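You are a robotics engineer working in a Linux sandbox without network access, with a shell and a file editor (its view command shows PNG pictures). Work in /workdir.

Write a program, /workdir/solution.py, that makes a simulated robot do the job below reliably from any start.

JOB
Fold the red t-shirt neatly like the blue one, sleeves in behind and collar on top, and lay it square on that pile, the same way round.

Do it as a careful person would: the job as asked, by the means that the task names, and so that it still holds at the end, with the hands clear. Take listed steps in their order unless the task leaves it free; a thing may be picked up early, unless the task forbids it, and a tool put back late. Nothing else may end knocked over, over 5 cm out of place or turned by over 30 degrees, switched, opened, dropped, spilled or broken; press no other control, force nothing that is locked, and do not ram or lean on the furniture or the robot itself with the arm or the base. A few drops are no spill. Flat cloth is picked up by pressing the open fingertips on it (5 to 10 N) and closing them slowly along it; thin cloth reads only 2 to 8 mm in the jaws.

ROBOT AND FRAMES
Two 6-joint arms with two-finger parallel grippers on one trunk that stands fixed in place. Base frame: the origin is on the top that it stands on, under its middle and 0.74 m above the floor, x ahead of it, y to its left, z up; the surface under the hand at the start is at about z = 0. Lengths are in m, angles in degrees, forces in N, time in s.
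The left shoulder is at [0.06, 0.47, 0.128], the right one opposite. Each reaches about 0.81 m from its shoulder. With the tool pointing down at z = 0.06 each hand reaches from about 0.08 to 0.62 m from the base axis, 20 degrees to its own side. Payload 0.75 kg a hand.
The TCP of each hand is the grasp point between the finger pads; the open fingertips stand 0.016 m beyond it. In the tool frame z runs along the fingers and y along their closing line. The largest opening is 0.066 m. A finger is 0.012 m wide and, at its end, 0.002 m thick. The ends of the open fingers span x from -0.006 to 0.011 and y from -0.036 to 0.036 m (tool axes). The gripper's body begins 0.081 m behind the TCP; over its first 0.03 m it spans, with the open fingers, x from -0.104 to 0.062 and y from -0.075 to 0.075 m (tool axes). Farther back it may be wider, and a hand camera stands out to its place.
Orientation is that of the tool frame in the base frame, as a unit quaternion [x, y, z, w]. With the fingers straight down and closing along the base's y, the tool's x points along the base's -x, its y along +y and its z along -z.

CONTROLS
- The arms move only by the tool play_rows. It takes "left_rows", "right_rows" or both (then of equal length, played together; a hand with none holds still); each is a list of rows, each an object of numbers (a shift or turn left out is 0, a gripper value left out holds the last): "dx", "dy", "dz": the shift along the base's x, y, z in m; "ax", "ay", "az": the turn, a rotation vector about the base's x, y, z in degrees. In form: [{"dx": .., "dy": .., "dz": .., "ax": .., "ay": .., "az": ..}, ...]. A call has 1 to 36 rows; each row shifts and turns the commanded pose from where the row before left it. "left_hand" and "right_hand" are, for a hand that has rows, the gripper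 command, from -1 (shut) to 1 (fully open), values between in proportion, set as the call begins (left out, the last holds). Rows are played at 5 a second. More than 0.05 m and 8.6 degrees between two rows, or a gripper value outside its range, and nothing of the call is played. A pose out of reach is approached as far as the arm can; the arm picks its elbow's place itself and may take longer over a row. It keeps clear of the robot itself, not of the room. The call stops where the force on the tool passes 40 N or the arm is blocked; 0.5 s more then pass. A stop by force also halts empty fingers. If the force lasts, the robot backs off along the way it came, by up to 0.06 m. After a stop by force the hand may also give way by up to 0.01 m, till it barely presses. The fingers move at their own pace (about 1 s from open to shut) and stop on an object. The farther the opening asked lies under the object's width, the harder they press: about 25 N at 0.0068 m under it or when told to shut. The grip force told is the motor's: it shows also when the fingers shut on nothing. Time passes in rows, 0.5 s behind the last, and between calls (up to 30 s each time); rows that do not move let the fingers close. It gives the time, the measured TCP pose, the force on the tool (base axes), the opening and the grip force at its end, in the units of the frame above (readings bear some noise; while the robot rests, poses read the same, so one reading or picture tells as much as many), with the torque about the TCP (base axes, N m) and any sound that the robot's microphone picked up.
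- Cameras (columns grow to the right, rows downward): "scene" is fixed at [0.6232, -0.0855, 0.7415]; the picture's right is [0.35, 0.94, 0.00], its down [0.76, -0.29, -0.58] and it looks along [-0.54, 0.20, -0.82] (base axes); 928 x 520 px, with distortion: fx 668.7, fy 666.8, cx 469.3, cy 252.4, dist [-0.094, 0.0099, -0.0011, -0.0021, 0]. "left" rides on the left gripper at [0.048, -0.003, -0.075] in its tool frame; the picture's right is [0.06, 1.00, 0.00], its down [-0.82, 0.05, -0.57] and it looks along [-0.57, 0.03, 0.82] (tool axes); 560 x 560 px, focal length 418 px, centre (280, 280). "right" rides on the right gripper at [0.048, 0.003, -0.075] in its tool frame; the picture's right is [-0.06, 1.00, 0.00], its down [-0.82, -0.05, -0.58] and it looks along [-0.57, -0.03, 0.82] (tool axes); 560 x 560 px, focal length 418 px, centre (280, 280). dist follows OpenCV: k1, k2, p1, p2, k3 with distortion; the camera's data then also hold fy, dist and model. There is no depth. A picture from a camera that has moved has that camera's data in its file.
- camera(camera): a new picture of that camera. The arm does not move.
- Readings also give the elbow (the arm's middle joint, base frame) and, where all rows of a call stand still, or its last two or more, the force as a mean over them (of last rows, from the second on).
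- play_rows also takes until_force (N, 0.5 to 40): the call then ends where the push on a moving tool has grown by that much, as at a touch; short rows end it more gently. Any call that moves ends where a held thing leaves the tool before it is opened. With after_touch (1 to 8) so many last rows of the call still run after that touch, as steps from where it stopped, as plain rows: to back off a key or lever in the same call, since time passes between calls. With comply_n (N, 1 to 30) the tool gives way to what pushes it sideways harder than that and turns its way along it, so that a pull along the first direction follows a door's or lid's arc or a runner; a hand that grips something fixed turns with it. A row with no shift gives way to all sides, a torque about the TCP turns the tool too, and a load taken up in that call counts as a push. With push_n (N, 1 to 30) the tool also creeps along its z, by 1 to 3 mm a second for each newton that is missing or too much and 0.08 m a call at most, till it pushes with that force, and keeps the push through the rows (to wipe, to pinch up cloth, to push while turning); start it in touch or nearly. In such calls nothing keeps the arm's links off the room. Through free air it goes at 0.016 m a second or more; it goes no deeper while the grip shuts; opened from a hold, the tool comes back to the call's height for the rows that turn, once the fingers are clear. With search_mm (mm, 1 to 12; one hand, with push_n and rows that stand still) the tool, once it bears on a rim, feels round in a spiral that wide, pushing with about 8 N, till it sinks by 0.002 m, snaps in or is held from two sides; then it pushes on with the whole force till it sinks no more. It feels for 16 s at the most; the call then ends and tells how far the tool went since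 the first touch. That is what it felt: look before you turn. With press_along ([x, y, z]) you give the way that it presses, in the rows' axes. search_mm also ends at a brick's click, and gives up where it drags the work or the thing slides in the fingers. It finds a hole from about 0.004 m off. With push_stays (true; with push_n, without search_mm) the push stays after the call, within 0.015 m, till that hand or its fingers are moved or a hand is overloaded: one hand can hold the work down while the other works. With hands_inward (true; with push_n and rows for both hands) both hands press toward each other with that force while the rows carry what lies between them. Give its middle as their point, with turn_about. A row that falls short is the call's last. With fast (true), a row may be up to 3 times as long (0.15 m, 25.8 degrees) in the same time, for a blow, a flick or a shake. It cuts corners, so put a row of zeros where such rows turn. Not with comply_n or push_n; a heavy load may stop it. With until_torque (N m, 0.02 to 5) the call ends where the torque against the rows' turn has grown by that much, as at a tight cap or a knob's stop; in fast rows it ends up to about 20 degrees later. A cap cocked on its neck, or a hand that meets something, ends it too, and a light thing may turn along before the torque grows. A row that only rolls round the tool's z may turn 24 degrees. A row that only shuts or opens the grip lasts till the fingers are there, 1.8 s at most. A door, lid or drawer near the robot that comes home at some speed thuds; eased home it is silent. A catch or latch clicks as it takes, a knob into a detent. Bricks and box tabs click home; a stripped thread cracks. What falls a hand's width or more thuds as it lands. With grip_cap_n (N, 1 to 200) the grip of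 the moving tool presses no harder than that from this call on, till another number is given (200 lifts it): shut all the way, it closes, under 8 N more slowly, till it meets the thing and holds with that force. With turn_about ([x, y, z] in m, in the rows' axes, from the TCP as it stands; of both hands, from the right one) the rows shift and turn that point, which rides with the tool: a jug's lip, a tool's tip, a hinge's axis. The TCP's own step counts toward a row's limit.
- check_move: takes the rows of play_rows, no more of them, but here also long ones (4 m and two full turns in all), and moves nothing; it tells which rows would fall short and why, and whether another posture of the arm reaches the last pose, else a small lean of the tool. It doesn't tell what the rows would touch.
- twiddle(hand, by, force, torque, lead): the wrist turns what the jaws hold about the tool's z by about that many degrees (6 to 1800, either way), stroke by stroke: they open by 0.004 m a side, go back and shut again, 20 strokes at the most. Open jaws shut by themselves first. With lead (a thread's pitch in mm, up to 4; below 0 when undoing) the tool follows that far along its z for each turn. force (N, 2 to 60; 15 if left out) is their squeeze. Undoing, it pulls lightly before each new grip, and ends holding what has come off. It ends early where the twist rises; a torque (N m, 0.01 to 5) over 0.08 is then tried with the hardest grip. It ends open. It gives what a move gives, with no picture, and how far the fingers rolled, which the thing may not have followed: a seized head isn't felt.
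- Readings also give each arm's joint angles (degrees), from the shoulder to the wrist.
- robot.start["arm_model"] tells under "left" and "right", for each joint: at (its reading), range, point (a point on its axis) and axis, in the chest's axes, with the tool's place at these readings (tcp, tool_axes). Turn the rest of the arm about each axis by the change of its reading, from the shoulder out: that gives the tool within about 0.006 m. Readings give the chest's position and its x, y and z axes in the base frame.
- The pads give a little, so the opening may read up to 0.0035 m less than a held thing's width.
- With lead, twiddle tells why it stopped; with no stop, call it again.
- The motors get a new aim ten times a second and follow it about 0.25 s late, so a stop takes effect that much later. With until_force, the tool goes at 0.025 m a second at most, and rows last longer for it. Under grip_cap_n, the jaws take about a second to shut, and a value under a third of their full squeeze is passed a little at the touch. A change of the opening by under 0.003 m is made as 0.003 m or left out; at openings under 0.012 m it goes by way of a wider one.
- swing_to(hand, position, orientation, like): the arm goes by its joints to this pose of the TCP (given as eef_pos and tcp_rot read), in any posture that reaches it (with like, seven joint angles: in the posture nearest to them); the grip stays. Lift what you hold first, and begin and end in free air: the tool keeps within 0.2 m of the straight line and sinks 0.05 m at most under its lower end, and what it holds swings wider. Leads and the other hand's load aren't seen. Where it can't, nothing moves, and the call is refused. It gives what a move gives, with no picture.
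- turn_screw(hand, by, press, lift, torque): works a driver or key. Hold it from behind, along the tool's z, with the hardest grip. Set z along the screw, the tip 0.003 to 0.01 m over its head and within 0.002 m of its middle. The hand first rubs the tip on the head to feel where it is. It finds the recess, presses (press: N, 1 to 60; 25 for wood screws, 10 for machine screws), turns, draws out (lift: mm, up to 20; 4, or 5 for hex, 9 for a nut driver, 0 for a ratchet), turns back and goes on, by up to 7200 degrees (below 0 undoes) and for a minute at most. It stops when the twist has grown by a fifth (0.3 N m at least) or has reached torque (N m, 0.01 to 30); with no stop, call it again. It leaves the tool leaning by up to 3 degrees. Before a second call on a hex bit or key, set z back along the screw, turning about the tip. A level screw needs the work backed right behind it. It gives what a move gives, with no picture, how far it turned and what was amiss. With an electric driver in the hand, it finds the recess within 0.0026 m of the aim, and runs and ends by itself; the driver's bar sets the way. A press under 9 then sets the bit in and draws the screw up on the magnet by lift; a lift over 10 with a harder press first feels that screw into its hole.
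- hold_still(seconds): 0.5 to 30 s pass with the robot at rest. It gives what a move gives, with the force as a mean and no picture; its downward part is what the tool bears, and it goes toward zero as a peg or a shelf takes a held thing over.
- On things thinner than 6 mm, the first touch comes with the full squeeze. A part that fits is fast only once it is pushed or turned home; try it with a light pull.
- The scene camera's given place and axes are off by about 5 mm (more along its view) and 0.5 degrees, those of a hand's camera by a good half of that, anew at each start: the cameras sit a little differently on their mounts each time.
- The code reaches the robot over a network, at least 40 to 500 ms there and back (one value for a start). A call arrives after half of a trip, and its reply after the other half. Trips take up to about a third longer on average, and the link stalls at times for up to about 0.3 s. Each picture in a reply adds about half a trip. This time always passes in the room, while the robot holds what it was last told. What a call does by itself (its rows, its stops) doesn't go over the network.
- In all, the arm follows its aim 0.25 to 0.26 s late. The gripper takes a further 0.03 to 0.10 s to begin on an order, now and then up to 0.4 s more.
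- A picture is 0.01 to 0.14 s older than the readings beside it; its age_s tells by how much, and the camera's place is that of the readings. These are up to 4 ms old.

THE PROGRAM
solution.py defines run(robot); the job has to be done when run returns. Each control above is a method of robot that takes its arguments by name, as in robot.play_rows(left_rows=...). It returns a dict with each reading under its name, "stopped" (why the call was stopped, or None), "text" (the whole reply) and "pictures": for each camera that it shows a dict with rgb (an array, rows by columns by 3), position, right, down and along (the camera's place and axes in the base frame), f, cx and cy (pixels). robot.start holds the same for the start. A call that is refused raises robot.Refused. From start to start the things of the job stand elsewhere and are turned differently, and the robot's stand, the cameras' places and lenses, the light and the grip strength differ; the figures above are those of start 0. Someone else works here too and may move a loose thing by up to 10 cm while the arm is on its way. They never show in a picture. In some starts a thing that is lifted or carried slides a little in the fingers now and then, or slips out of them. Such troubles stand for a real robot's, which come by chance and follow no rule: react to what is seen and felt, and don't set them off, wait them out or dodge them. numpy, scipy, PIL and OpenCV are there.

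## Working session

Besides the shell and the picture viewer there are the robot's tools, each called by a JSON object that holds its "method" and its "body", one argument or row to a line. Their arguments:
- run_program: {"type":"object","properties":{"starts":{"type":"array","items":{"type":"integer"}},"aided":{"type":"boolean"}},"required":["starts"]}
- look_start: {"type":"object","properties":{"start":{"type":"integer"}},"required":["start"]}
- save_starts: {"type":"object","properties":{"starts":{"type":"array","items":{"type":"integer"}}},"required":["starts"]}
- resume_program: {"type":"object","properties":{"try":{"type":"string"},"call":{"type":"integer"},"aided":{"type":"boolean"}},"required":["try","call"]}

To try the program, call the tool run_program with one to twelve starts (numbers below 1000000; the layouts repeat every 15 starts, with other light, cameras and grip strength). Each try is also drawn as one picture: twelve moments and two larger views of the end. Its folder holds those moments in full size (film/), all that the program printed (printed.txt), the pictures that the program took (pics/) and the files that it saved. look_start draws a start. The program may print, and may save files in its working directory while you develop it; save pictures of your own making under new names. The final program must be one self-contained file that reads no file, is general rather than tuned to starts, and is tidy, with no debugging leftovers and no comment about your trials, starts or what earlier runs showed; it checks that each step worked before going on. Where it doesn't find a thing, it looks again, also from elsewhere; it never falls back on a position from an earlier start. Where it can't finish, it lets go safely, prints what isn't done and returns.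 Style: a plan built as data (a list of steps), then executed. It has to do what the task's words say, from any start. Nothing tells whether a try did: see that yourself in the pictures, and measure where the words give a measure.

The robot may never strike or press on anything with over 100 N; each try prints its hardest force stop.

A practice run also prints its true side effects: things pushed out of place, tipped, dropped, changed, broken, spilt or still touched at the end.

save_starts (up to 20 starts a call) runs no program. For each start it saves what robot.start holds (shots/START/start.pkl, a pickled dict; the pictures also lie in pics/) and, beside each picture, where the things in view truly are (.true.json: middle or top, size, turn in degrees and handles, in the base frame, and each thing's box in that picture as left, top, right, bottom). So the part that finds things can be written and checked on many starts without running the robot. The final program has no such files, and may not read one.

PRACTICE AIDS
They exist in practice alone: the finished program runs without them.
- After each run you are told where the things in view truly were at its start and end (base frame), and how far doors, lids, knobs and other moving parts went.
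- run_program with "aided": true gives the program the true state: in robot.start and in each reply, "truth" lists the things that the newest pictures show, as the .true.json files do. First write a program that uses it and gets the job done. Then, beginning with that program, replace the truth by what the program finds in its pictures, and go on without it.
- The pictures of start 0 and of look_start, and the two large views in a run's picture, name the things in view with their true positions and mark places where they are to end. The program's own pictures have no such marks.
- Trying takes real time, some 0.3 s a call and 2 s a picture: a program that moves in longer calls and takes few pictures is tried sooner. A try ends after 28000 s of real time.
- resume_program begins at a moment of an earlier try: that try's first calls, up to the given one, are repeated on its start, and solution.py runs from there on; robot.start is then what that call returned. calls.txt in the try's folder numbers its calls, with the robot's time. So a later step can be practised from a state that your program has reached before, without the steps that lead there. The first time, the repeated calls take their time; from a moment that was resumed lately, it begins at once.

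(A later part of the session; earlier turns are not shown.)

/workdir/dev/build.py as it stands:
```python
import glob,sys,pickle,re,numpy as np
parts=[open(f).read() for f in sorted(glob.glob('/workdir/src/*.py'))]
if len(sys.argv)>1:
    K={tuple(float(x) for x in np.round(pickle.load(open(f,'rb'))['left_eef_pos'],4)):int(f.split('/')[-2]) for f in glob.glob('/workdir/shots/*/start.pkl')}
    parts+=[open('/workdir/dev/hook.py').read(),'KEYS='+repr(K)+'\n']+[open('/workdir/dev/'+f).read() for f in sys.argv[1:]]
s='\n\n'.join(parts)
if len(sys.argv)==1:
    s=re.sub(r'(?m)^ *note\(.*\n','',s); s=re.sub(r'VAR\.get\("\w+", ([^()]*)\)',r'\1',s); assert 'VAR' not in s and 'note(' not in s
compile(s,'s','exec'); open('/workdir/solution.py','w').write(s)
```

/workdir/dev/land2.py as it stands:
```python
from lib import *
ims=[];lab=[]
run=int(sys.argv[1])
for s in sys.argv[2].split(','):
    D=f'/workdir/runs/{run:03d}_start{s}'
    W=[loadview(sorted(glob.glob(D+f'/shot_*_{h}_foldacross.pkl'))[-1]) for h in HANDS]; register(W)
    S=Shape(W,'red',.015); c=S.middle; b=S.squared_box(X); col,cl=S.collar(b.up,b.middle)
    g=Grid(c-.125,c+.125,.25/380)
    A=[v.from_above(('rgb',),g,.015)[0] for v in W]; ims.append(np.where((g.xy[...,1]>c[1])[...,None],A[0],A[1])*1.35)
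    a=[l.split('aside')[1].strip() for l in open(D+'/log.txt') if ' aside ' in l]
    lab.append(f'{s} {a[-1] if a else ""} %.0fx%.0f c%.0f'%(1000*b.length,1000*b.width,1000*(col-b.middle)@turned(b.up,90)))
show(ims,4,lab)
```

{"method": "run_program", "body": {
  "starts": [93,95,97,101,108,110,112,116,123,125,127,131]
}}

```text
start 93: the program ran to its end; ended at 452 s after 247 calls; force stops 0; side effects: none; picture: runs/029_start93/film.png
truly, at the start (base frame, m): red merino t-shirt middle [0.357, -0.229, 0.023], its own corners (two of the hem, then the upper outer ends) [[0.269, -0.251, 0.002], [0.341, -0.308, 0.015], [0.415, -0.315, 0.011], [0.319, -0.128, 0.001]], the middle of its top edge [0.465, -0.259, 0.015], 24% lying open; folded blue t-shirt middle [0.385, -0.584, 0.03], turned -89.0 degrees; white raddle middle [0.388, 0.208, 0.047], turned -90.0 degrees; blue heddle shaft middle [0.423, 0.208, 0.047], turned -90.0 degrees; yellow heddle shaft middle [0.353, 0.208, 0.047], turned -90.0 degrees; red heddle shaft middle [0.458, 0.208, 0.047], turned -90.0 degrees; folded yellow t-shirt middle [0.391, -0.579, 0.01], turned -91.0 degrees; green heddle shaft middle [0.493, 0.208, 0.047], turned -90.0 degrees; black reed middle [0.528, 0.208, 0.047], turned -90.0 degrees; purple warp beam middle [0.289, 0.208, 0.016], turned -90.0 degrees; bare cloth beam middle [0.225, 0.208, 0.016], turned -90.0 degrees
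truly, at the end (base frame, m): red merino t-shirt middle [0.39, -0.584, 0.052], its own corners (two of the hem, then the upper outer ends) [[0.472, -0.553, 0.047], [0.467, -0.603, 0.054], [0.424, -0.56, 0.054], [0.429, -0.624, 0.057]], the middle of its top edge [0.489, -0.585, 0.044], 28% lying open; yellow heddle shaft middle [0.353, 0.208, 0.047], turned -90.0 degrees; white raddle middle [0.388, 0.208, 0.047], turned -90.0 degrees; blue heddle shaft middle [0.423, 0.208, 0.047], turned -90.0 degrees; red heddle shaft middle [0.458, 0.208, 0.047], turned -90.0 degrees; purple warp beam middle [0.289, 0.208, 0.016], turned -90.0 degrees; green heddle shaft middle [0.493, 0.208, 0.047], turned -90.0 degrees; bare cloth beam middle [0.225, 0.208, 0.016], turned -90.0 degrees; black reed middle [0.528, 0.208, 0.047], turned -90.0 degrees; folded blue t-shirt middle [0.394, -0.583, 0.03], turned -88.0 degrees; folded yellow t-shirt middle [0.392, -0.58, 0.01], turned -90.0 degrees
truly, parts that move: mailer left lid wing turns from 90 (shut) to 0 (open) degrees: 0 at the start, 0 to 0 on the way, 0 at the end; mailer left back ear turns from 90 (shut) to 0 (open) degrees: 0 at the start, 0 to 0 on the way, 0 at the end; mailer left side turns from 90 (shut) to 0 (open) degrees: 0 at the start, 0 to 0 on the way, 0 at the end; mailer lid flap turns from 90 (shut) to 0 (open) degrees: 0 at the start, 0 to 0 on the way, 0 at the end; mailer lid turns from 90 (shut) to 0 (open) degrees: -0 at the start, -0 to -0 on the way, -0 at the end

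start 95: the program ran to its end; ended at 400 s after 241 calls; force stops 0; side effects: none; picture: runs/029_start95/film.png
truly, at the start (base frame, m): red merino t-shirt middle [0.342, -0.239, 0.023], its own corners (two of the hem, then the upper outer ends) [[0.253, -0.26, 0.002], [0.324, -0.318, 0.015], [0.398, -0.327, 0.011], [0.306, -0.138, 0.001]], the middle of its top edge [0.45, -0.272, 0.015], 24% lying open; folded blue t-shirt middle [0.385, -0.584, 0.03], turned -89.0 degrees; folded yellow t-shirt middle [0.391, -0.578, 0.01], turned -91.0 degrees; white raddle middle [0.387, 0.208, 0.047], turned -90.0 degrees; blue heddle shaft middle [0.422, 0.208, 0.047], turned -90.0 degrees; yellow heddle shaft middle [0.352, 0.208, 0.047], turned -90.0 degrees; red heddle shaft middle [0.457, 0.208, 0.047], turned -90.0 degrees; green heddle shaft middle [0.492, 0.208, 0.047], turned -90.0 degrees; black reed middle [0.527, 0.208, 0.047], turned -90.0 degrees; purple warp beam middle [0.289, 0.208, 0.016], turned -90.0 degrees; purple spool middle [0.24, -0.765, 0.011], turned -90.0 degrees; bare cloth beam middle [0.225, 0.208, 0.016], turned -90.0 degrees
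truly, at the end (base frame, m): red merino t-shirt middle [0.385, -0.579, 0.053], its own corners (two of the hem, then the upper outer ends) [[0.469, -0.564, 0.048], [0.46, -0.588, 0.052], [0.412, -0.619, 0.05], [0.415, -0.622, 0.064]], the middle of its top edge [0.483, -0.575, 0.046], 25% lying open; yellow heddle shaft middle [0.352, 0.208, 0.047], turned -90.0 degrees; white raddle middle [0.387, 0.208, 0.047], turned -90.0 degrees; blue heddle shaft middle [0.422, 0.208, 0.047], turned -90.0 degrees; red heddle shaft middle [0.457, 0.208, 0.047], turned -90.0 degrees; purple warp beam middle [0.289, 0.208, 0.016], turned -90.0 degrees; green heddle shaft middle [0.492, 0.208, 0.047], turned -90.0 degrees; bare cloth beam middle [0.225, 0.208, 0.016], turned -90.0 degrees; black reed middle [0.527, 0.208, 0.047], turned -90.0 degrees; folded blue t-shirt middle [0.387, -0.579, 0.03], turned -92.0 degrees; folded yellow t-shirt middle [0.386, -0.578, 0.01], turned -92.0 degrees
truly, parts that move: mailer left lid wing turns from 90 (shut) to 0 (open) degrees: 0 at the start, 0 to 0 on the way, 0 at the end; mailer left back ear turns from 90 (shut) to 0 (open) degrees: 0 at the start, 0 to 0 on the way, 0 at the end; mailer left side turns from 90 (shut) to 0 (open) degrees: 0 at the start, 0 to 0 on the way, 0 at the end; mailer lid flap turns from 90 (shut) to 0 (open) degrees: 0 at the start, 0 to 0 on the way, 0 at the end; mailer lid turns from 90 (shut) to 0 (open) degrees: -0 at the start, -0 to -0 on the way, -0 at the end

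start 97: the program ran to its end; ended at 405 s after 246 calls; force stops 0; side effects: none; picture: runs/029_start97/film.png
truly, at the start (base frame, m): red merino t-shirt middle [0.387, -0.257, 0.023], its own corners (two of the hem, then the upper outer ends) [[0.296, -0.259, 0.002], [0.354, -0.33, 0.015], [0.425, -0.354, 0.011], [0.373, -0.151, 0.001]], the middle of its top edge [0.486, -0.311, 0.015], 24% lying open; folded blue t-shirt middle [0.385, -0.584, 0.03], turned -89.0 degrees; folded yellow t-shirt middle [0.391, -0.579, 0.01], turned -91.0 degrees; white raddle middle [0.388, 0.208, 0.047], turned -90.0 degrees; blue heddle shaft middle [0.423, 0.208, 0.047], turned -90.0 degrees; red heddle shaft middle [0.458, 0.208, 0.047], turned -90.0 degrees; green heddle shaft middle [0.493, 0.208, 0.047], turned -90.0 degrees; black reed middle [0.528, 0.208, 0.047], turned -90.0 degrees; purple warp beam middle [0.289, 0.208, 0.016], turned -90.0 degrees; bare cloth beam middle [0.225, 0.208, 0.016], turned -90.0 degrees
truly, at the end (base frame, m): red merino t-shirt middle [0.382, -0.582, 0.052], its own corners (two of the hem, then the upper outer ends) [[0.464, -0.557, 0.048], [0.453, -0.593, 0.055], [0.408, -0.584, 0.05], [0.408, -0.63, 0.059]], the middle of its top edge [0.479, -0.589, 0.042], 27% lying open; blue heddle shaft middle [0.423, 0.208, 0.047], turned -90.0 degrees; red heddle shaft middle [0.458, 0.208, 0.047], turned -90.0 degrees; purple warp beam middle [0.289, 0.208, 0.016], turned -90.0 degrees; green heddle shaft middle [0.493, 0.208, 0.047], turned -90.0 degrees; bare cloth beam middle [0.225, 0.208, 0.016], turned -90.0 degrees; black reed middle [0.528, 0.208, 0.047], turned -90.0 degrees; folded blue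 t-shirt middle [0.383, -0.581, 0.03], turned -92.0 degrees; folded yellow t-shirt middle [0.381, -0.579, 0.01], turned -92.0 degrees
truly, parts that move: mailer left lid wing turns from 90 (shut) to 0 (open) degrees: 0 at the start, 0 to 0 on the way, 0 at the end; mailer left back ear turns from 90 (shut) to 0 (open) degrees: 0 at the start, 0 to 0 on the way, 0 at the end; mailer left side turns from 90 (shut) to 0 (open) degrees: 0 at the start, 0 to 0 on the way, 0 at the end; mailer lid flap turns from 90 (shut) to 0 (open) degrees: 0 at the start, 0 to 0 on the way, 0 at the end; mailer lid turns from 90 (shut) to 0 (open) degrees: -0 at the start, -0 to -0 on the way, -0 at the end

start 101: the program ran to its end; ended at 450 s after 227 calls; force stops 0; side effects: knit tee is still touched; picture: runs/029_start101/film.png
truly, at the start (base frame, m): red merino t-shirt middle [0.356, 0.22, 0.023], its own corners (two of the hem, then the upper outer ends) [[0.265, 0.213, 0.002], [0.326, 0.145, 0.015], [0.398, 0.124, 0.011], [0.336, 0.325, 0.001]], the middle of its top edge [0.457, 0.171, 0.015], 24% lying open; mailer left lid wing middle [0.339, -0.536, 0.002], turned to 0.0 degrees (shut 90.0, open 0.0); blue spool middle [0.24, -0.44, 0.011], turned -90.0 degrees; mailer left back ear middle [0.252, -0.526, 0.002], turned to 0.0 degrees (shut 90.0, open 0.0); yellow heddle shaft middle [0.353, 0.608, 0.047], turned -90.0 degrees; white raddle middle [0.388, 0.608, 0.047], turned -90.0 degrees; mailer lid flap middle [0.416, -0.64, 0.002], turned to 0.0 degrees (shut 90.0, open 0.0); mailer lid middle [0.337, -0.64, 0.002], turned to -0.0 degrees (shut 90.0, open 0.0); purple spool middle [0.24, -0.365, 0.011], turned -90.0 degrees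; blue heddle shaft middle [0.423, 0.608, 0.047], turned -90.0 degrees; leaflet middle [0.589, -0.64, 0.133], turned -90.0 degrees; purple warp beam middle [0.289, 0.608, 0.016], turned -90.0 degrees; red heddle shaft middle [0.458, 0.608, 0.047], turned -90.0 degrees; mailer back wall middle [0.253, -0.64, 0.002], turned to -0.0 degrees (shut 90.0, open 0.0); green heddle shaft middle [0.493, 0.608, 0.047], turned -90.0 degrees; bare cloth beam middle [0.225, 0.608, 0.016], turned -90.0 degrees
truly, at the end (base frame, m): red merino t-shirt middle [0.551, 0.339, 0.377], its own corners (two of the hem, then the upper outer ends) [[0.486, 0.349, 0.177], [0.54, 0.299, 0.212], [0.512, 0.305, 0.428], [0.551, 0.397, 0.311]], the middle of its top edge [0.551, 0.355, 0.548], 10% lying open; folded blue t-shirt middle [0.385, -0.184, 0.03], turned -89.0 degrees; purple spool middle [0.24, -0.365, 0.011], turned -90.0 degrees; folded yellow t-shirt middle [0.391, -0.179, 0.01], turned -91.0 degrees; blue spool middle [0.24, -0.44, 0.011], turned -90.0 degrees; mailer left lid wing middle [0.339, -0.536, 0.002], turned to 0.0 degrees (shut 90.0, open 0.0); mailer left back ear middle [0.252, -0.526, 0.002], turned to 0.0 degrees (shut 90.0, open 0.0); mailer left side middle [0.163, -0.526, 0.002], turned to 0.0 degrees (shut 90.0, open 0.0)
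truly, parts that move: mailer left lid wing turns from 90 (shut) to 0 (open) degrees: 0 at the start, 0 to 0 on the way, 0 at the end; mailer left back ear turns from 90 (shut) to 0 (open) degrees: 0 at the start, 0 to 0 on the way, 0 at the end; mailer lid flap turns from 90 (shut) to 0 (open) degrees: 0 at the start, 0 to 0 on the way, 0 at the end; mailer lid turns from 90 (shut) to 0 (open) degrees: -0 at the start, -0 to -0 on the way, -0 at the end; mailer back wall turns from 90 (shut) to 0 (open) degrees: -0 at the start, -0 to -0 on the way, -0 at the end; mailer left side turns from 90 (shut) to 0 (open) degrees: 0 at the start, 0 to 0 on the way, 0 at the end
enough

start 108: the program ran to its end; ended at 396 s after 247 calls; force stops 0; side effects: none; picture: runs/029_start108/film.png
truly, at the start (base frame, m): red merino t-shirt middle [0.357, -0.229, 0.023], its own corners (two of the hem, then the upper outer ends) [[0.269, -0.251, 0.002], [0.341, -0.308, 0.015], [0.415, -0.315, 0.011], [0.319, -0.128, 0.001]], the middle of its top edge [0.465, -0.259, 0.015], 24% lying open; folded blue t-shirt middle [0.385, -0.584, 0.03], turned -89.0 degrees; folded yellow t-shirt middle [0.391, -0.579, 0.01], turned -91.0 degrees; white raddle middle [0.388, 0.208, 0.047], turned -90.0 degrees; blue heddle shaft middle [0.423, 0.208, 0.047], turned -90.0 degrees; yellow heddle shaft middle [0.353, 0.208, 0.047], turned -90.0 degrees; red heddle shaft middle [0.458, 0.208, 0.047], turned -90.0 degrees; green heddle shaft middle [0.493, 0.208, 0.047], turned -90.0 degrees; black reed middle [0.528, 0.208, 0.047], turned -90.0 degrees; purple warp beam middle [0.289, 0.208, 0.016], turned -90.0 degrees; bare cloth beam middle [0.225, 0.208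, 0.016], turned -90.0 degrees; purple spool middle [0.24, -0.765, 0.011], turned -90.0 degrees
truly, at the end (base frame, m): red merino t-shirt middle [0.382, -0.583, 0.052], its own corners (two of the hem, then the upper outer ends) [[0.464, -0.556, 0.047], [0.462, -0.609, 0.051], [0.417, -0.568, 0.045], [0.413, -0.627, 0.058]], the middle of its top edge [0.475, -0.595, 0.049], 27% lying open; yellow heddle shaft middle [0.353, 0.208, 0.047], turned -90.0 degrees; white raddle middle [0.388, 0.208, 0.047], turned -90.0 degrees; blue heddle shaft middle [0.423, 0.208, 0.047], turned -90.0 degrees; red heddle shaft middle [0.458, 0.208, 0.047], turned -90.0 degrees; purple warp beam middle [0.289, 0.208, 0.016], turned -90.0 degrees; green heddle shaft middle [0.493, 0.208, 0.047], turned -90.0 degrees; bare cloth beam middle [0.225, 0.208, 0.016], turned -90.0 degrees; black reed middle [0.528, 0.208, 0.047], turned -90.0 degrees; folded blue t-shirt middle [0.389, -0.583, 0.03], turned -89.0 degrees; folded yellow t-shirt middle [0.386, -0.579, 0.01], turned -91.0 degrees
truly, parts that move: mailer left lid wing turns from 90 (shut) to 0 (open) degrees: 0 at the start, 0 to 0 on the way, 0 at the end; mailer left back ear turns from 90 (shut) to 0 (open) degrees: 0 at the start, 0 to 0 on the way, 0 at the end; mailer left side turns from 90 (shut) to 0 (open) degrees: 0 at the start, 0 to 0 on the way, 0 at the end; mailer lid flap turns from 90 (shut) to 0 (open) degrees: 0 at the start, 0 to 0 on the way, 0 at the end; mailer lid turns from 90 (shut) to 0 (open) degrees: -0 at the start, -0 to -0 on the way, -0 at the end

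start 110: the program ran to its end; ended at 410 s after 228 calls; force stops 0; side effects: none; picture: runs/029_start110/film.png
truly, at the start (base frame, m): red merino t-shirt middle [0.342, -0.239, 0.023], its own corners (two of the hem, then the upper outer ends) [[0.253, -0.26, 0.002], [0.324, -0.318, 0.015], [0.398, -0.327, 0.011], [0.306, -0.138, 0.001]], the middle of its top edge [0.449, -0.272, 0.015], 24% lying open; white raddle middle [0.388, 0.208, 0.047], turned -90.0 degrees; blue heddle shaft middle [0.423, 0.208, 0.047], turned -90.0 degrees; yellow heddle shaft middle [0.353, 0.208, 0.047], turned -90.0 degrees; red heddle shaft middle [0.458, 0.208, 0.047], turned -90.0 degrees; green heddle shaft middle [0.493, 0.208, 0.047], turned -90.0 degrees; black reed middle [0.528, 0.208, 0.047], turned -90.0 degrees; purple warp beam middle [0.289, 0.208, 0.016], turned -90.0 degrees; bare cloth beam middle [0.225, 0.208, 0.016], turned -90.0 degrees; folded blue t-shirt middle [0.385, -0.584, 0.03], turned -89.0 degrees; folded yellow t-shirt middle [0.391, -0.579, 0.01], turned -91.0 degrees
truly, at the end (base frame, m): red merino t-shirt middle [0.375, -0.581, 0.053], its own corners (two of the hem, then the upper outer ends) [[0.458, -0.559, 0.05], [0.449, -0.595, 0.049], [0.383, -0.621, 0.052], [0.411, -0.624, 0.066]], the middle of its top edge [0.47, -0.589, 0.05], 26% lying open; yellow heddle shaft middle [0.353, 0.208, 0.047], turned -90.0 degrees; white raddle middle [0.388, 0.208, 0.047], turned -90.0 degrees; blue heddle shaft middle [0.423, 0.208, 0.047], turned -90.0 degrees; red heddle shaft middle [0.458, 0.208, 0.047], turned -90.0 degrees; purple warp beam middle [0.289, 0.208, 0.016], turned -90.0 degrees; bare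 cloth beam middle [0.225, 0.208, 0.016], turned -90.0 degrees; green heddle shaft middle [0.493, 0.208, 0.047], turned -90.0 degrees; black reed middle [0.528, 0.208, 0.047], turned -90.0 degrees; folded blue t-shirt middle [0.376, -0.581, 0.03], turned -93.0 degrees; folded yellow t-shirt middle [0.376, -0.579, 0.01], turned -92.0 degrees
truly, parts that move: mailer left lid wing turns from 90 (shut) to 0 (open) degrees: 0 at the start, 0 to 0 on the way, 0 at the end; mailer left back ear turns from 90 (shut) to 0 (open) degrees: 0 at the start, 0 to 0 on the way, 0 at the end; mailer left side turns from 90 (shut) to 0 (open) degrees: 0 at the start, 0 to 0 on the way, 0 at the end; mailer lid flap turns from 90 (shut) to 0 (open) degrees: 0 at the start, 0 to 0 on the way, 0 at the end; mailer lid turns from 90 (shut) to 0 (open) degrees: -0 at the start, -0 to -0 on the way, -0 at the end

start 112: the program ran to its end; ended at 431 s after 252 calls; force stops 0; side effects: none; picture: runs/029_start112/film.png
truly, at the start (base frame, m): red merino t-shirt middle [0.387, -0.257, 0.023], its own corners (two of the hem, then the upper outer ends) [[0.296, -0.259, 0.002], [0.354, -0.33, 0.015], [0.425, -0.354, 0.011], [0.373, -0.15, 0.001]], the middle of its top edge [0.486, -0.311, 0.015], 24% lying open; folded blue t-shirt middle [0.385, -0.584, 0.03], turned -89.0 degrees; white raddle middle [0.387, 0.208, 0.047], turned -90.0 degrees; blue heddle shaft middle [0.422, 0.208, 0.047], turned -90.0 degrees; yellow heddle shaft middle [0.352, 0.208, 0.047], turned -90.0 degrees; red heddle shaft middle [0.457, 0.208, 0.047], turned -90.0 degrees; folded yellow t-shirt middle [0.391, -0.578, 0.01], turned -91.0 degrees; green heddle shaft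 middle [0.492, 0.208, 0.047], turned -90.0 degrees; black reed middle [0.527, 0.208, 0.047], turned -90.0 degrees; purple warp beam middle [0.289, 0.208, 0.016], turned -90.0 degrees; bare cloth beam middle [0.225, 0.208, 0.016], turned -90.0 degrees
truly, at the end (base frame, m): red merino t-shirt middle [0.388, -0.587, 0.052], its own corners (two of the hem, then the upper outer ends) [[0.468, -0.542, 0.048], [0.461, -0.597, 0.05], [0.419, -0.609, 0.05], [0.437, -0.582, 0.053]], the middle of its top edge [0.477, -0.613, 0.045], 28% lying open; yellow heddle shaft middle [0.352, 0.208, 0.047], turned -90.0 degrees; white raddle middle [0.387, 0.208, 0.047], turned -90.0 degrees; purple warp beam middle [0.289, 0.208, 0.016], turned -90.0 degrees; bare cloth beam middle [0.225, 0.208, 0.016], turned -90.0 degrees; black reed middle [0.527, 0.208, 0.047], turned -90.0 degrees; folded blue t-shirt middle [0.389, -0.585, 0.03], turned -92.0 degrees; folded yellow t-shirt middle [0.388, -0.581, 0.01], turned -92.0 degrees
truly, parts that move: mailer left lid wing turns from 90 (shut) to 0 (open) degrees: 0 at the start, 0 to 0 on the way, 0 at the end; mailer left back ear turns from 90 (shut) to 0 (open) degrees: 0 at the start, 0 to 0 on the way, 0 at the end; mailer left side turns from 90 (shut) to 0 (open) degrees: 0 at the start, 0 to 0 on the way, 0 at the end; mailer lid flap turns from 90 (shut) to 0 (open) degrees: 0 at the start, 0 to 0 on the way, 0 at the end; mailer lid turns from 90 (shut) to 0 (open) degrees: -0 at the start, -0 to -0 on the way, -0 at the end

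start 116: the program ran to its end; ended at 391 s after 224 calls; force stops 0; side effects: none; picture: runs/029_start116/film.png
truly, at the start (base frame, m): red merino t-shirt middle [0.356, 0.22, 0.023], its own corners (two of the hem, then the upper outer ends) [[0.265, 0.213, 0.002], [0.326, 0.145, 0.015], [0.398, 0.124, 0.011], [0.336, 0.325, 0.001]], the middle of its top edge [0.457, 0.171, 0.015], 24% lying open; mailer left lid wing middle [0.339, -0.536, 0.002], turned to 0.0 degrees (shut 90.0, open 0.0); blue spool middle [0.24, -0.44, 0.011], turned -90.0 degrees; mailer left back ear middle [0.252, -0.526, 0.002], turned to 0.0 degrees (shut 90.0, open 0.0); mailer lid flap middle [0.416, -0.64, 0.002], turned to 0.0 degrees (shut 90.0, open 0.0); mailer lid middle [0.337, -0.64, 0.002], turned to -0.0 degrees (shut 90.0, open 0.0); purple spool middle [0.24, -0.365, 0.011], turned -90.0 degrees; leaflet middle [0.589, -0.64, 0.133], turned -90.0 degrees; mailer back wall middle [0.253, -0.64, 0.002], turned to -0.0 degrees (shut 90.0, open 0.0); mailer left side middle [0.163, -0.526, 0.002], turned to 0.0 degrees (shut 90.0, open 0.0); white raddle middle [0.388, 0.608, 0.047], turned -90.0 degrees; yellow heddle shaft middle [0.353, 0.608, 0.047], turned -90.0 degrees; blue heddle shaft middle [0.423, 0.608, 0.047], turned -90.0 degrees; red heddle shaft middle [0.458, 0.608, 0.047], turned -90.0 degrees; folded blue t-shirt middle [0.385, -0.184, 0.03], turned -89.0 degrees; green heddle shaft middle [0.493, 0.608, 0.047], turned -90.0 degrees
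truly, at the end (base frame, m): red merino t-shirt middle [0.387, -0.176, 0.053], its own corners (two of the hem, then the upper outer ends) [[0.467, -0.156, 0.05], [0.47, -0.216, 0.05], [0.409, -0.12, 0.063], [0.425, -0.185, 0.046]], the middle of its top edge [0.483, -0.178, 0.043], 26% lying open; folded blue t-shirt middle [0.388, -0.182, 0.03], turned -90.0 degrees; purple spool middle [0.24, -0.365, 0.011], turned -90.0 degrees; folded yellow t-shirt middle [0.386, -0.179, 0.01], turned -90.0 degrees; blue spool middle [0.24, -0.44, 0.011], turned -90.0 degrees; mailer left lid wing middle [0.339, -0.536, 0.002], turned to 0.0 degrees (shut 90.0, open 0.0); mailer left back ear middle [0.252, -0.526, 0.002], turned to 0.0 degrees (shut 90.0, open 0.0)
truly, parts that move: mailer left lid wing turns from 90 (shut) to 0 (open) degrees: 0 at the start, 0 to 0 on the way, 0 at the end; mailer left back ear turns from 90 (shut) to 0 (open) degrees: 0 at the start, 0 to 0 on the way, 0 at the end; mailer lid flap turns from 90 (shut) to 0 (open) degrees: 0 at the start, 0 to 0 on the way, 0 at the end; mailer lid turns from 90 (shut) to 0 (open) degrees: -0 at the start, -0 to -0 on the way, -0 at the end; mailer back wall turns from 90 (shut) to 0 (open) degrees: -0 at the start, -0 to -0 on the way, -0 at the end; mailer left side turns from 90 (shut) to 0 (open) degrees: 0 at the start, 0 to 0 on the way, 0 at the end; mailer front wall turns from 90 (shut) to 0 (open) degrees: -0 at the start, -0 to -0 on the way, -0 at the end; mailer right lid wing turns from 90 (shut) to 0 (open) degrees: 0 at the start, 0 to 0 on the way, 0 at the end

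start 123: the program ran to its end; ended at 384 s after 238 calls; force stops 0; side effects: none; picture: runs/029_start123/film.png
truly, at the start (base frame, m): red merino t-shirt middle [0.357, -0.229, 0.023], its own corners (two of the hem, then the upper outer ends) [[0.269, -0.251, 0.002], [0.341, -0.308, 0.015], [0.415, -0.315, 0.011], [0.319, -0.128, 0.001]], the middle of its top edge [0.465, -0.259, 0.015], 24% lying open; folded blue t-shirt middle [0.385, -0.584, 0.03], turned -89.0 degrees; folded yellow t-shirt middle [0.391, -0.579, 0.01], turned -91.0 degrees; white raddle middle [0.388, 0.208, 0.047], turned -90.0 degrees; blue heddle shaft middle [0.423, 0.208, 0.047], turned -90.0 degrees; yellow heddle shaft middle [0.353, 0.208, 0.047], turned -90.0 degrees; red heddle shaft middle [0.458, 0.208, 0.047], turned -90.0 degrees; green heddle shaft middle [0.493, 0.208, 0.047], turned -90.0 degrees; black reed middle [0.528, 0.208, 0.047], turned -90.0 degrees; purple warp beam middle [0.289, 0.208, 0.016], turned -90.0 degrees; bare cloth beam middle [0.225, 0.208, 0.016], turned -90.0 degrees; purple spool middle [0.24, -0.765, 0.011], turned -90.0 degrees
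truly, at the end (base frame, m): red merino t-shirt middle [0.382, -0.581, 0.053], its own corners (two of the hem, then the upper outer ends) [[0.459, -0.552, 0.047], [0.456, -0.603, 0.051], [0.422, -0.562, 0.046], [0.403, -0.611, 0.055]], the middle of its top edge [0.478, -0.603, 0.044], 28% lying open; yellow heddle shaft middle [0.353, 0.208, 0.047], turned -90.0 degrees; white raddle middle [0.388, 0.208, 0.047], turned -90.0 degrees; blue heddle shaft middle [0.423, 0.208, 0.047], turned -90.0 degrees; red heddle shaft middle [0.458, 0.208, 0.047], turned -90.0 degrees; purple warp beam middle [0.289, 0.208, 0.016], turned -90.0 degrees; green heddle shaft middle [0.493, 0.208, 0.047], turned -90.0 degrees; bare cloth beam middle [0.225, 0.208, 0.016], turned -90.0 degrees; black reed middle [0.528, 0.208, 0.047], turned -90.0 degrees; folded blue t-shirt middle [0.383, -0.584, 0.03], turned -94.0 degrees; folded yellow t-shirt middle [0.381, -0.578, 0.01], turned -93.0 degrees
truly, parts that move: mailer left lid wing turns from 90 (shut) to 0 (open) degrees: 0 at the start, 0 to 0 on the way, 0 at the end; mailer left back ear turns from 90 (shut) to 0 (open) degrees: 0 at the start, 0 to 0 on the way, 0 at the end; mailer left side turns from 90 (shut) to 0 (open) degrees: 0 at the start, 0 to 0 on the way, 0 at the end; mailer lid flap turns from 90 (shut) to 0 (open) degrees: 0 at the start, 0 to 0 on the way, 0 at the end; mailer lid turns from 90 (shut) to 0 (open) degrees: -0 at the start, -0 to -0 on the way, -0 at the end

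start 125: the program ran to its end; ended at 413 s after 255 calls; force stops 0; side effects: none; picture: runs/029_start125/film.png
truly, at the start (base frame, m): red merino t-shirt middle [0.342, -0.239, 0.023], its own corners (two of the hem, then the upper outer ends) [[0.253, -0.26, 0.002], [0.324, -0.318, 0.015], [0.398, -0.327, 0.011], [0.306, -0.138, 0.001]], the middle of its top edge [0.449, -0.272, 0.015], 24% lying open; folded blue t-shirt middle [0.385, -0.584, 0.03], turned -89.0 degrees; folded yellow t-shirt middle [0.391, -0.579, 0.01], turned -91.0 degrees; white raddle middle [0.388, 0.208, 0.047], turned -90.0 degrees; blue heddle shaft middle [0.423, 0.208, 0.047], turned -90.0 degrees; yellow heddle shaft middle [0.353, 0.208, 0.047], turned -90.0 degrees; red heddle shaft middle [0.458, 0.208, 0.047], turned -90.0 degrees; green heddle shaft middle [0.493, 0.208, 0.047], turned -90.0 degrees; black reed middle [0.528, 0.208, 0.047], turned -90.0 degrees; purple warp beam middle [0.289, 0.208, 0.016], turned -90.0 degrees; bare cloth beam middle [0.225, 0.208, 0.016], turned -90.0 degrees
truly, at the end (base frame, m): red merino t-shirt middle [0.382, -0.58, 0.053], its own corners (two of the hem, then the upper outer ends) [[0.472, -0.555, 0.047], [0.458, -0.618, 0.051], [0.389, -0.564, 0.045], [0.407, -0.608, 0.057]], the middle of its top edge [0.479, -0.59, 0.048], 28% lying open; yellow heddle shaft middle [0.353, 0.208, 0.047], turned -90.0 degrees; white raddle middle [0.388, 0.208, 0.047], turned -90.0 degrees; blue heddle shaft middle [0.423, 0.208, 0.047], turned -90.0 degrees; red heddle shaft middle [0.458, 0.208, 0.047], turned -90.0 degrees; purple warp beam middle [0.289, 0.208, 0.016], turned -90.0 degrees; green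 heddle shaft middle [0.493, 0.208, 0.047], turned -90.0 degrees; bare cloth beam middle [0.225, 0.208, 0.016], turned -90.0 degrees; black reed middle [0.528, 0.208, 0.047], turned -90.0 degrees; folded blue t-shirt middle [0.389, -0.581, 0.03], turned -90.0 degrees; folded yellow t-shirt middle [0.386, -0.578, 0.01], turned -91.0 degrees
truly, parts that move: mailer left lid wing turns from 90 (shut) to 0 (open) degrees: 0 at the start, 0 to 0 on the way, 0 at the end; mailer left back ear turns from 90 (shut) to 0 (open) degrees: 0 at the start, 0 to 0 on the way, 0 at the end; mailer left side turns from 90 (shut) to 0 (open) degrees: 0 at the start, 0 to 0 on the way, 0 at the end; mailer lid flap turns from 90 (shut) to 0 (open) degrees: 0 at the start, 0 to 0 on the way, 0 at the end; mailer lid turns from 90 (shut) to 0 (open) degrees: -0 at the start, -0 to -0 on the way, -0 at the end

start 127: the program ran to its end; ended at 425 s after 241 calls; force stops 0; side effects: none; picture: runs/029_start127/film.png
truly, at the start (base frame, m): red merino t-shirt middle [0.387, -0.257, 0.023], its own corners (two of the hem, then the upper outer ends) [[0.296, -0.259, 0.002], [0.354, -0.33, 0.015], [0.425, -0.354, 0.011], [0.373, -0.151, 0.001]], the middle of its top edge [0.486, -0.311, 0.015], 24% lying open; folded blue t-shirt middle [0.385, -0.584, 0.03], turned -89.0 degrees; folded yellow t-shirt middle [0.391, -0.579, 0.01], turned -91.0 degrees; white raddle middle [0.388, 0.208, 0.047], turned -90.0 degrees; blue heddle shaft middle [0.423, 0.208, 0.047], turned -90.0 degrees; yellow heddle shaft middle [0.353, 0.208, 0.047], turned -90.0 degrees; red heddle shaft middle [0.458, 0.208, 0.047], turned -90.0 degrees; green heddle shaft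 middle [0.493, 0.208, 0.047], turned -90.0 degrees; black reed middle [0.528, 0.208, 0.047], turned -90.0 degrees; purple warp beam middle [0.289, 0.208, 0.016], turned -90.0 degrees; bare cloth beam middle [0.225, 0.208, 0.016], turned -90.0 degrees
truly, at the end (base frame, m): red merino t-shirt middle [0.389, -0.583, 0.053], its own corners (two of the hem, then the upper outer ends) [[0.485, -0.558, 0.048], [0.473, -0.605, 0.057], [0.37, -0.562, 0.045], [0.403, -0.618, 0.059]], the middle of its top edge [0.484, -0.588, 0.053], 27% lying open; yellow heddle shaft middle [0.353, 0.208, 0.047], turned -90.0 degrees; white raddle middle [0.388, 0.208, 0.047], turned -90.0 degrees; blue heddle shaft middle [0.423, 0.208, 0.047], turned -90.0 degrees; red heddle shaft middle [0.458, 0.208, 0.047], turned -90.0 degrees; purple warp beam middle [0.289, 0.208, 0.016], turned -90.0 degrees; green heddle shaft middle [0.493, 0.208, 0.047], turned -90.0 degrees; bare cloth beam middle [0.225, 0.208, 0.016], turned -90.0 degrees; black reed middle [0.528, 0.208, 0.047], turned -90.0 degrees; folded blue t-shirt middle [0.396, -0.58, 0.03], turned -90.0 degrees; folded yellow t-shirt middle [0.394, -0.578, 0.01], turned -91.0 degrees
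truly, parts that move: mailer left lid wing turns from 90 (shut) to 0 (open) degrees: 0 at the start, 0 to 0 on the way, 0 at the end; mailer left back ear turns from 90 (shut) to 0 (open) degrees: 0 at the start, 0 to 0 on the way, 0 at the end; mailer left side turns from 90 (shut) to 0 (open) degrees: 0 at the start, 0 to 0 on the way, 0 at the end; mailer lid flap turns from 90 (shut) to 0 (open) degrees: 0 at the start, 0 to 0 on the way, 0 at the end; mailer lid turns from 90 (shut) to 0 (open) degrees: -0 at the start, -0 to -0 on the way, -0 at the end

start 131: the program ran to its end; ended at 379 s after 222 calls; force stops 0; side effects: none; picture: runs/029_start131/film.png
truly, at the start (base frame, m): red merino t-shirt middle [0.356, 0.22, 0.023], its own corners (two of the hem, then the upper outer ends) [[0.265, 0.213, 0.002], [0.326, 0.145, 0.015], [0.398, 0.124, 0.011], [0.336, 0.325, 0.001]], the middle of its top edge [0.457, 0.171, 0.015], 24% lying open; mailer left lid wing middle [0.339, -0.536, 0.002], turned to 0.0 degrees (shut 90.0, open 0.0); blue spool middle [0.24, -0.44, 0.011], turned -90.0 degrees; mailer left back ear middle [0.252, -0.526, 0.002], turned to 0.0 degrees (shut 90.0, open 0.0); mailer lid flap middle [0.416, -0.64, 0.002], turned to 0.0 degrees (shut 90.0, open 0.0); mailer lid middle [0.337, -0.64, 0.002], turned to -0.0 degrees (shut 90.0, open 0.0); purple spool middle [0.24, -0.365, 0.011], turned -90.0 degrees; leaflet middle [0.589, -0.64, 0.133], turned -90.0 degrees; mailer back wall middle [0.253, -0.64, 0.002], turned to -0.0 degrees (shut 90.0, open 0.0); mailer left side middle [0.163, -0.526, 0.002], turned to 0.0 degrees (shut 90.0, open 0.0); folded blue t-shirt middle [0.385, -0.184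, 0.03], turned -89.0 degrees; mailer right lid wing middle [0.339, -0.744, 0.002], turned to 0.0 degrees (shut 90.0, open 0.0); mailer middle [0.163, -0.64, 0.002], turned -90.0 degrees; folded yellow t-shirt middle [0.391, -0.179, 0.01], turned -91.0 degrees; mailer right back ear middle [0.252, -0.754, 0.002], turned to 0.0 degrees (shut 90.0, open 0.0); mailer front wall middle [0.074, -0.64, 0.002], turned to -0.0 degrees (shut 90.0, open 0.0)
truly, at the end (base frame, m): red merino t-shirt middle [0.383, -0.177, 0.053], its own corners (two of the hem, then the upper outer ends) [[0.458, -0.155, 0.05], [0.453, -0.235, 0.048], [0.431, -0.162, 0.05], [0.397, -0.09, 0.043]], the middle of its top edge [0.479, -0.172, 0.047], 29% lying open; folded blue t-shirt middle [0.387, -0.182, 0.03], turned -91.0 degrees; purple spool middle [0.24, -0.365, 0.011], turned -90.0 degrees; folded yellow t-shirt middle [0.385, -0.18, 0.01], turned -91.0 degrees; blue spool middle [0.24, -0.44, 0.011], turned -90.0 degrees; mailer left lid wing middle [0.339, -0.536, 0.002], turned to 0.0 degrees (shut 90.0, open 0.0); mailer left back ear middle [0.252, -0.526, 0.002], turned to 0.0 degrees (shut 90.0, open 0.0); mailer left side middle [0.163, -0.526, 0.002], turned to 0.0 degrees (shut 90.0, open 0.0)
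truly, parts that move: mailer left lid wing turns from 90 (shut) to 0 (open) degrees: 0 at the start, 0 to 0 on the way, 0 at the end; mailer left back ear turns from 90 (shut) to 0 (open) degrees: 0 at the start, 0 to 0 on the way, 0 at the end; mailer lid flap turns from 90 (shut) to 0 (open) degrees: 0 at the start, 0 to 0 on the way, 0 at the end; mailer lid turns from 90 (shut) to 0 (open) degrees: -0 at the start, -0 to -0 on the way, -0 at the end; mailer back wall turns from 90 (shut) to 0 (open) degrees: -0 at the start, -0 to -0 on the way, -0 at the end; mailer left side turns from 90 (shut) to 0 (open) degrees: 0 at the start, 0 to 0 on the way, 0 at the end; mailer right lid wing turns from 90 (shut) to 0 (open) degrees: 0 at the start, 0 to 0 on the way, 0 at the end; mailer right back ear turns from 90 (shut) to 0 (open) degrees: 0 at the start, 0 to 0 on the way, 0 at the end
```

```bash
cd /workdir; python3 dev/build.py; cd dev;  grep SETBACK ../runs/029_*/log.txt | cut -c8-150; grep -v "#\| cal \|moved" ../runs/029_start101/log.txt | cut -c1-200 | head -70; sed -i "s/))\[-1\]) for h in HANDS\]; register(W)/))[-1]) for h in HANDS]; register(W)/" land2.py; python3 land2.py 29 93,95,97,101,108,110,112,116,123,125,127,131 || python3 land2.py 29 93,95,97,97,108,110,112,116,123,125,127,131
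```

```text
/029_start101/log.txt:[261] spread SETBACK stopped in row 14 (right hand): the held thing left the tool; the commanded pose is now the measured
/029_start101/log.txt:[784] spread SETBACK the hem does not lie straight 
/029_start101/log.txt:[1050] spread SETBACK the hem does not lie straight 
/029_start101/log.txt:[1294] spread SETBACK the hem does not lie straight 
/029_start101/log.txt:[1567] spread SETBACK the hem does not lie straight 
/029_start101/log.txt:[1849] spread SETBACK the hem does not lie straight 
/029_start101/log.txt:[2070] spread SETBACK the hem does not lie straight 
/029_start101/log.txt:[2342] spread SETBACK the hem does not lie straight 
/029_start101/log.txt:[2597] spread SETBACK the hem does not lie straight 
/029_start101/log.txt:[2823] spread SETBACK the hem does not lie straight 
/029_start101/log.txt:[3202] layflat SETBACK the hem does not lie straight 
/029_start101/log.txt:[3205] layflat SETBACK the hem does not lie straight 
/029_start108/log.txt:[2306] returnpile SETBACK the pile is not in its place 
/029_start108/log.txt:[2429] returnpile SETBACK the pile is not in its place 
/029_start108/log.txt:[2732] returnpile SETBACK the pile is not in its place 
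/029_start110/log.txt:[2614] returnpile SETBACK the pile is not in its place 
/029_start110/log.txt:[2933] returnpile SETBACK the pile is not in its place 
/029_start112/log.txt:[2441] returnpile SETBACK the pile is not in its place 
/029_start112/log.txt:[2552] returnpile SETBACK the pile is not in its place 
/029_start112/log.txt:[2861] returnpile SETBACK the pile is not in its place 
/029_start116/log.txt:[2484] returnpile SETBACK the pile is not in its place 
/029_start116/log.txt:[2651] returnpile SETBACK the pile is not in its place 
/029_start123/log.txt:[2487] returnpile SETBACK the pile is not in its place 
/029_start123/log.txt:[2606] returnpile SETBACK the pile is not in its place 
/029_start123/log.txt:[2897] returnpile SETBACK the pile is not in its place 
/029_start125/log.txt:[478] layflat SETBACK the shirt lies askew 
/029_start125/log.txt:[2476] returnpile SETBACK the pile is not in its place 
/029_start125/log.txt:[2603] returnpile SETBACK the pile is not in its place 
/029_start125/log.txt:[2858] returnpile SETBACK the pile is not in its place 
/029_start127/log.txt:[2435] returnpile SETBACK the pile is not in its place 
/029_start127/log.txt:[2554] returnpile SETBACK the pile is not in its place 
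/029_start127/log.txt:[2823] returnpile SETBACK the pile is not in its place 
/029_start131/log.txt:[2504] returnpile SETBACK the pile is not in its place 
/029_start131/log.txt:[2684] returnpile SETBACK the pile is not in its place 
/029_start93/log.txt:[2403] returnpile SETBACK the pile is not in its place 
/029_start93/log.txt:[2522] returnpile SETBACK the pile is not in its place 
/029_start93/log.txt:[2843] returnpile SETBACK the pile is not in its place 
/029_start95/log.txt:[2532] returnpile SETBACK the pile is not in its place 
/029_start95/log.txt:[2648] returnpile SETBACK the pile is not in its place 
/029_start95/log.txt:[2908] returnpile SETBACK the pile is not in its place 
/029_start97/log.txt:[2389] returnpile SETBACK the pile is not in its place 
/029_start97/log.txt:[2489] returnpile SETBACK the pile is not in its place 
/029_start97/log.txt:[2822] returnpile SETBACK the pile is not in its place 
[0] start start None {'wall': 3300}
[0] survey begin
[28] survey pile ([ 0.383 -0.188] [1.    0.026] 0.198 0.180)
[28] survey room (-0.112 0.560) [0.34  0.138]
[28] clearbench begin
[28] spread begin
[28] spread tips as found 0.192 0.026
[261] spread SETBACK stopped in row 14 (right hand): the held thing left the tool; the commanded pose is now the measured one 
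[514] clearbench begin
[514] spread begin
[530] spread tips anyhow 0.212 0.032
[784] spread hem [0.178 0.083] [-0.751  0.66 ] 0.083 0.321 (([-0.417 -0.909] 0.038) ([0.361 0.932] 0.038)) 0.053
[784] spread hem [0.15  0.032] [-0.989  0.15 ] 0.108 0.166 (([ 0.226 -0.974] 0.018) ([-0.697  0.717] 0.026)) 0.053
[784] spread hem [0.198 0.117] [-0.658  0.753] 0.036 0.346 (([-0.843 -0.538] 0.035) ([0.585 0.811] 0.029)) 0.053
[784] spread hem [ 0.175 -0.013] [-0.71  -0.705] 0.124 0.156 (([ 0.401 -0.916] 0.007) ([-0.37   0.929] 0.028)) 0.053
[784] spread hem [0.225 0.138] [-0.69   0.723] 0.032 0.343 (([-0.722 -0.692] 0.039) ([0.523 0.852] 0.030)) 0.053
[784] spread SETBACK the hem does not lie straight 
[787] clearbench begin
[787] spread begin
[787] spread tips drawn out 0.341 0.053
[1050] spread hem [0.202 0.104] [-0.887  0.462] 0.010 0.175 (([ 0.55  -0.835] 0.026) ([-0.139  0.99 ] 0.006)) 0.042
[1050] spread hem [0.183 0.066] [-0.889  0.458] 0.022 0.179 (([ 0.515 -0.857] 0.045) ([-0.144  0.99 ] 0.006)) 0.042
[1050] spread hem [0.216 0.131] [-0.882  0.472] 0.014 0.173 (([ 0.547 -0.837] 0.028) ([-0.152  0.988] 0.006)) 0.042
[1050] spread hem [0.199 0.03 ] [-0.972 -0.236] 0.247 0.139 (([ 0.511 -0.86 ] 0.006) ([-0.843  0.538] 0.041)) 0.042
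[1050] spread hem [0.229 0.154] [-0.864  0.503] 0.044 0.175 (([ 0.536 -0.844] 0.038) ([-0.143  0.99 ] 0.006)) 0.042
[1050] spread SETBACK the hem does not lie straight 
[1053] clearbench begin
[1053] spread begin
[1053] spread tips drawn by a tip 0.342 0.042
[1294] spread hem [0.187 0.113] [-0.873  0.487] 0.011 0.224 (([ 0.469 -0.883] 0.049) ([0.019 1.   ] 0.011)) 0.048
[1294] spread hem [0.169 0.07 ] [-0.916  0.4  ] 0.035 0.212 (([ 0.511 -0.86 ] 0.022) ([-0.078  0.997] 0.017)) 0.048
[1294] spread hem [0.205 0.142] [-0.854  0.521] 0.013 0.231 (([ 0.425 -0.905] 0.061) ([0.072 0.997] 0.011)) 0.048
[1294] spread hem [0.167 0.013] [-0.939 -0.344] 0.232 0.130 (([ 0.593 -0.805] 0.005) ([-0.856  0.517] 0.006)) 0.048
[1294] spread hem [0.222 0.167] [-0.817  0.576] 0.016 0.259 (([ 0.255 -0.967] 0.086) ([0.155 0.988] 0.020)) 0.048
[1294] spread SETBACK the hem does not lie straight 
[1298] clearbench begin
[1298] spread begin
[1298] spread tips drawn by a tip 0.321 0.048
[1567] spread hem [0.194 0.096] [-0.893  0.45 ] 0.008 0.184 (([ 0.514 -0.858] 0.010) ([0.005 1.   ] 0.022)) 0.043
[1567] spread hem [0.174 0.054] [-0.907  0.421] 0.021 0.183 (([ 0.488 -0.873] 0.029) ([-0.057  0.998] 0.022)) 0.043
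[1567] spread hem [0.21  0.125] [-0.875  0.483] 0.030 0.189 (([ 0.51 -0.86] 0.021) ([0.034 0.999] 0.022)) 0.043
[1567] spread hem [0.197 0.018] [-0.881 -0.473] 0.229 0.138 (([ 0.525 -0.851] 0.002) ([-0.851  0.525] 0.006)) 0.043
[1567] spread hem [0.226 0.149] [-0.812  0.583] 0.042 0.202 (([ 0.425 -0.905] 0.089) ([0.036 0.999] 0.023)) 0.043
[1567] spread SETBACK the hem does not lie straight 
[1570] clearbench begin
[1570] spread begin
[1570] spread tips drawn by a tip 0.359 0.043
[1849] spread hem [0.192 0.099] [-0.871  0.491] 0.018 0.228 (([ 0.414 -0.91 ] 0.052) ([0.002 1.   ] 0.022)) 0.047
[1849] spread hem [0.17  0.057] [-0.911  0.412] 0.041 0.214 (([ 0.472 -0.882] 0.037) ([-0.131  0.991] 0.019)) 0.047
[1849] spread hem [0.209 0.128] [-0.839  0.545] 0.013 0.252 (([ 0.305 -0.952] 0.070) ([0.142 0.99 ] 0.023)) 0.047
[1849] spread hem [0.169 0.001] [-0.971 -0.238] 0.232 0.138 (([ 0.556 -0.831] 0.003) ([-0.82   0.573] 0.011)) 0.047
[1849] spread hem [0.226 0.151] [-0.795  0.607] 0.013 0.295 (([-0.024 -1.   ] 0.077) ([0.33  0.944] 0.026)) 0.047
[1849] spread SETBACK the hem does not lie straight 
[1852] clearbench begin
[1852] spread begin
[1852] spread tips drawn by a tip 0.342 0.047
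[2070] spread hem [0.198 0.108] [-0.919  0.395] 0.004 0.195 (([ 0.59  -0.807] 0.014) ([-0.001  1.   ] 0.011)) 0.045
[2070] spread hem [0.181 0.068] [-0.926  0.377] 0.012 0.194 (([ 0.583 -0.813] 0.027) ([-0.013  1.   ] 0.009)) 0.045
[2070] spread hem [0.211 0.137] [-0.912  0.411] 0.010 0.196 (([ 0.592 -0.806] 0.021) ([0.02 1.  ] 0.009)) 0.045
[2070] spread hem [0.189 0.022] [-0.976 -0.216] 0.247 0.142 (([ 0.57  -0.822] 0.005) ([-0.847  0.531] 0.033)) 0.045
[2070] spread hem [0.225 0.163] [-0.877  0.481] 0.041 0.205 (([ 0.561 -0.827] 0.061) ([0.073 0.997] 0.010)) 0.045
[2070] spread SETBACK the hem does not lie straight 
[2074] clearbench begin
[2074] spread begin
[2074] spread tips drawn by a tip 0.362 0.045
[2342] spread hem [0.337 0.177] [ 0.865 -0.502] 0.049 0.225 (([0.477 0.879] 0.009) ([-0.997 -0.071] 0.011)) 0.047
[2342] spread hem [0.335 0.205] [ 0.955 -0.298] 0.086 0.244 (([0.388 0.922] 0.004) ([-0.997 -0.078] 0.128)) 0.047
[2342] spread hem [0.326 0.151] [ 0.862 -0.507] 0.028 0.228 (([0.49  0.872] 0.011) ([-0.997 -0.075] 0.010)) 0.047
[2342] spread hem [0.346 0.252] [0.984 0.178] 0.095 0.248 (([0.357 0.934] 0.006) ([ 0.958 -0.286] 0.037)) 0.047
[2342] spread hem [0.313 0.129] [ 0.93  -0.369] 0.034 0.241 (([0.414 0.91 ] 0.004) ([-0.999 -0.047] 0.049)) 0.047Traceback (most recent call last):
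  File "/workdir/dev/land2.py", line 6, in <module>
    W=[loadview(sorted(glob.glob(D+f'/shot_*_{h}_foldacross.pkl'))[-1]) for h in HANDS]; register(W)
                ~~~~~~~~~~~~~~~~~~~~~~~~~~~~~~~~~~~~~~~~~~~~~~~~~~^^^^
IndexError: list index out of range
```

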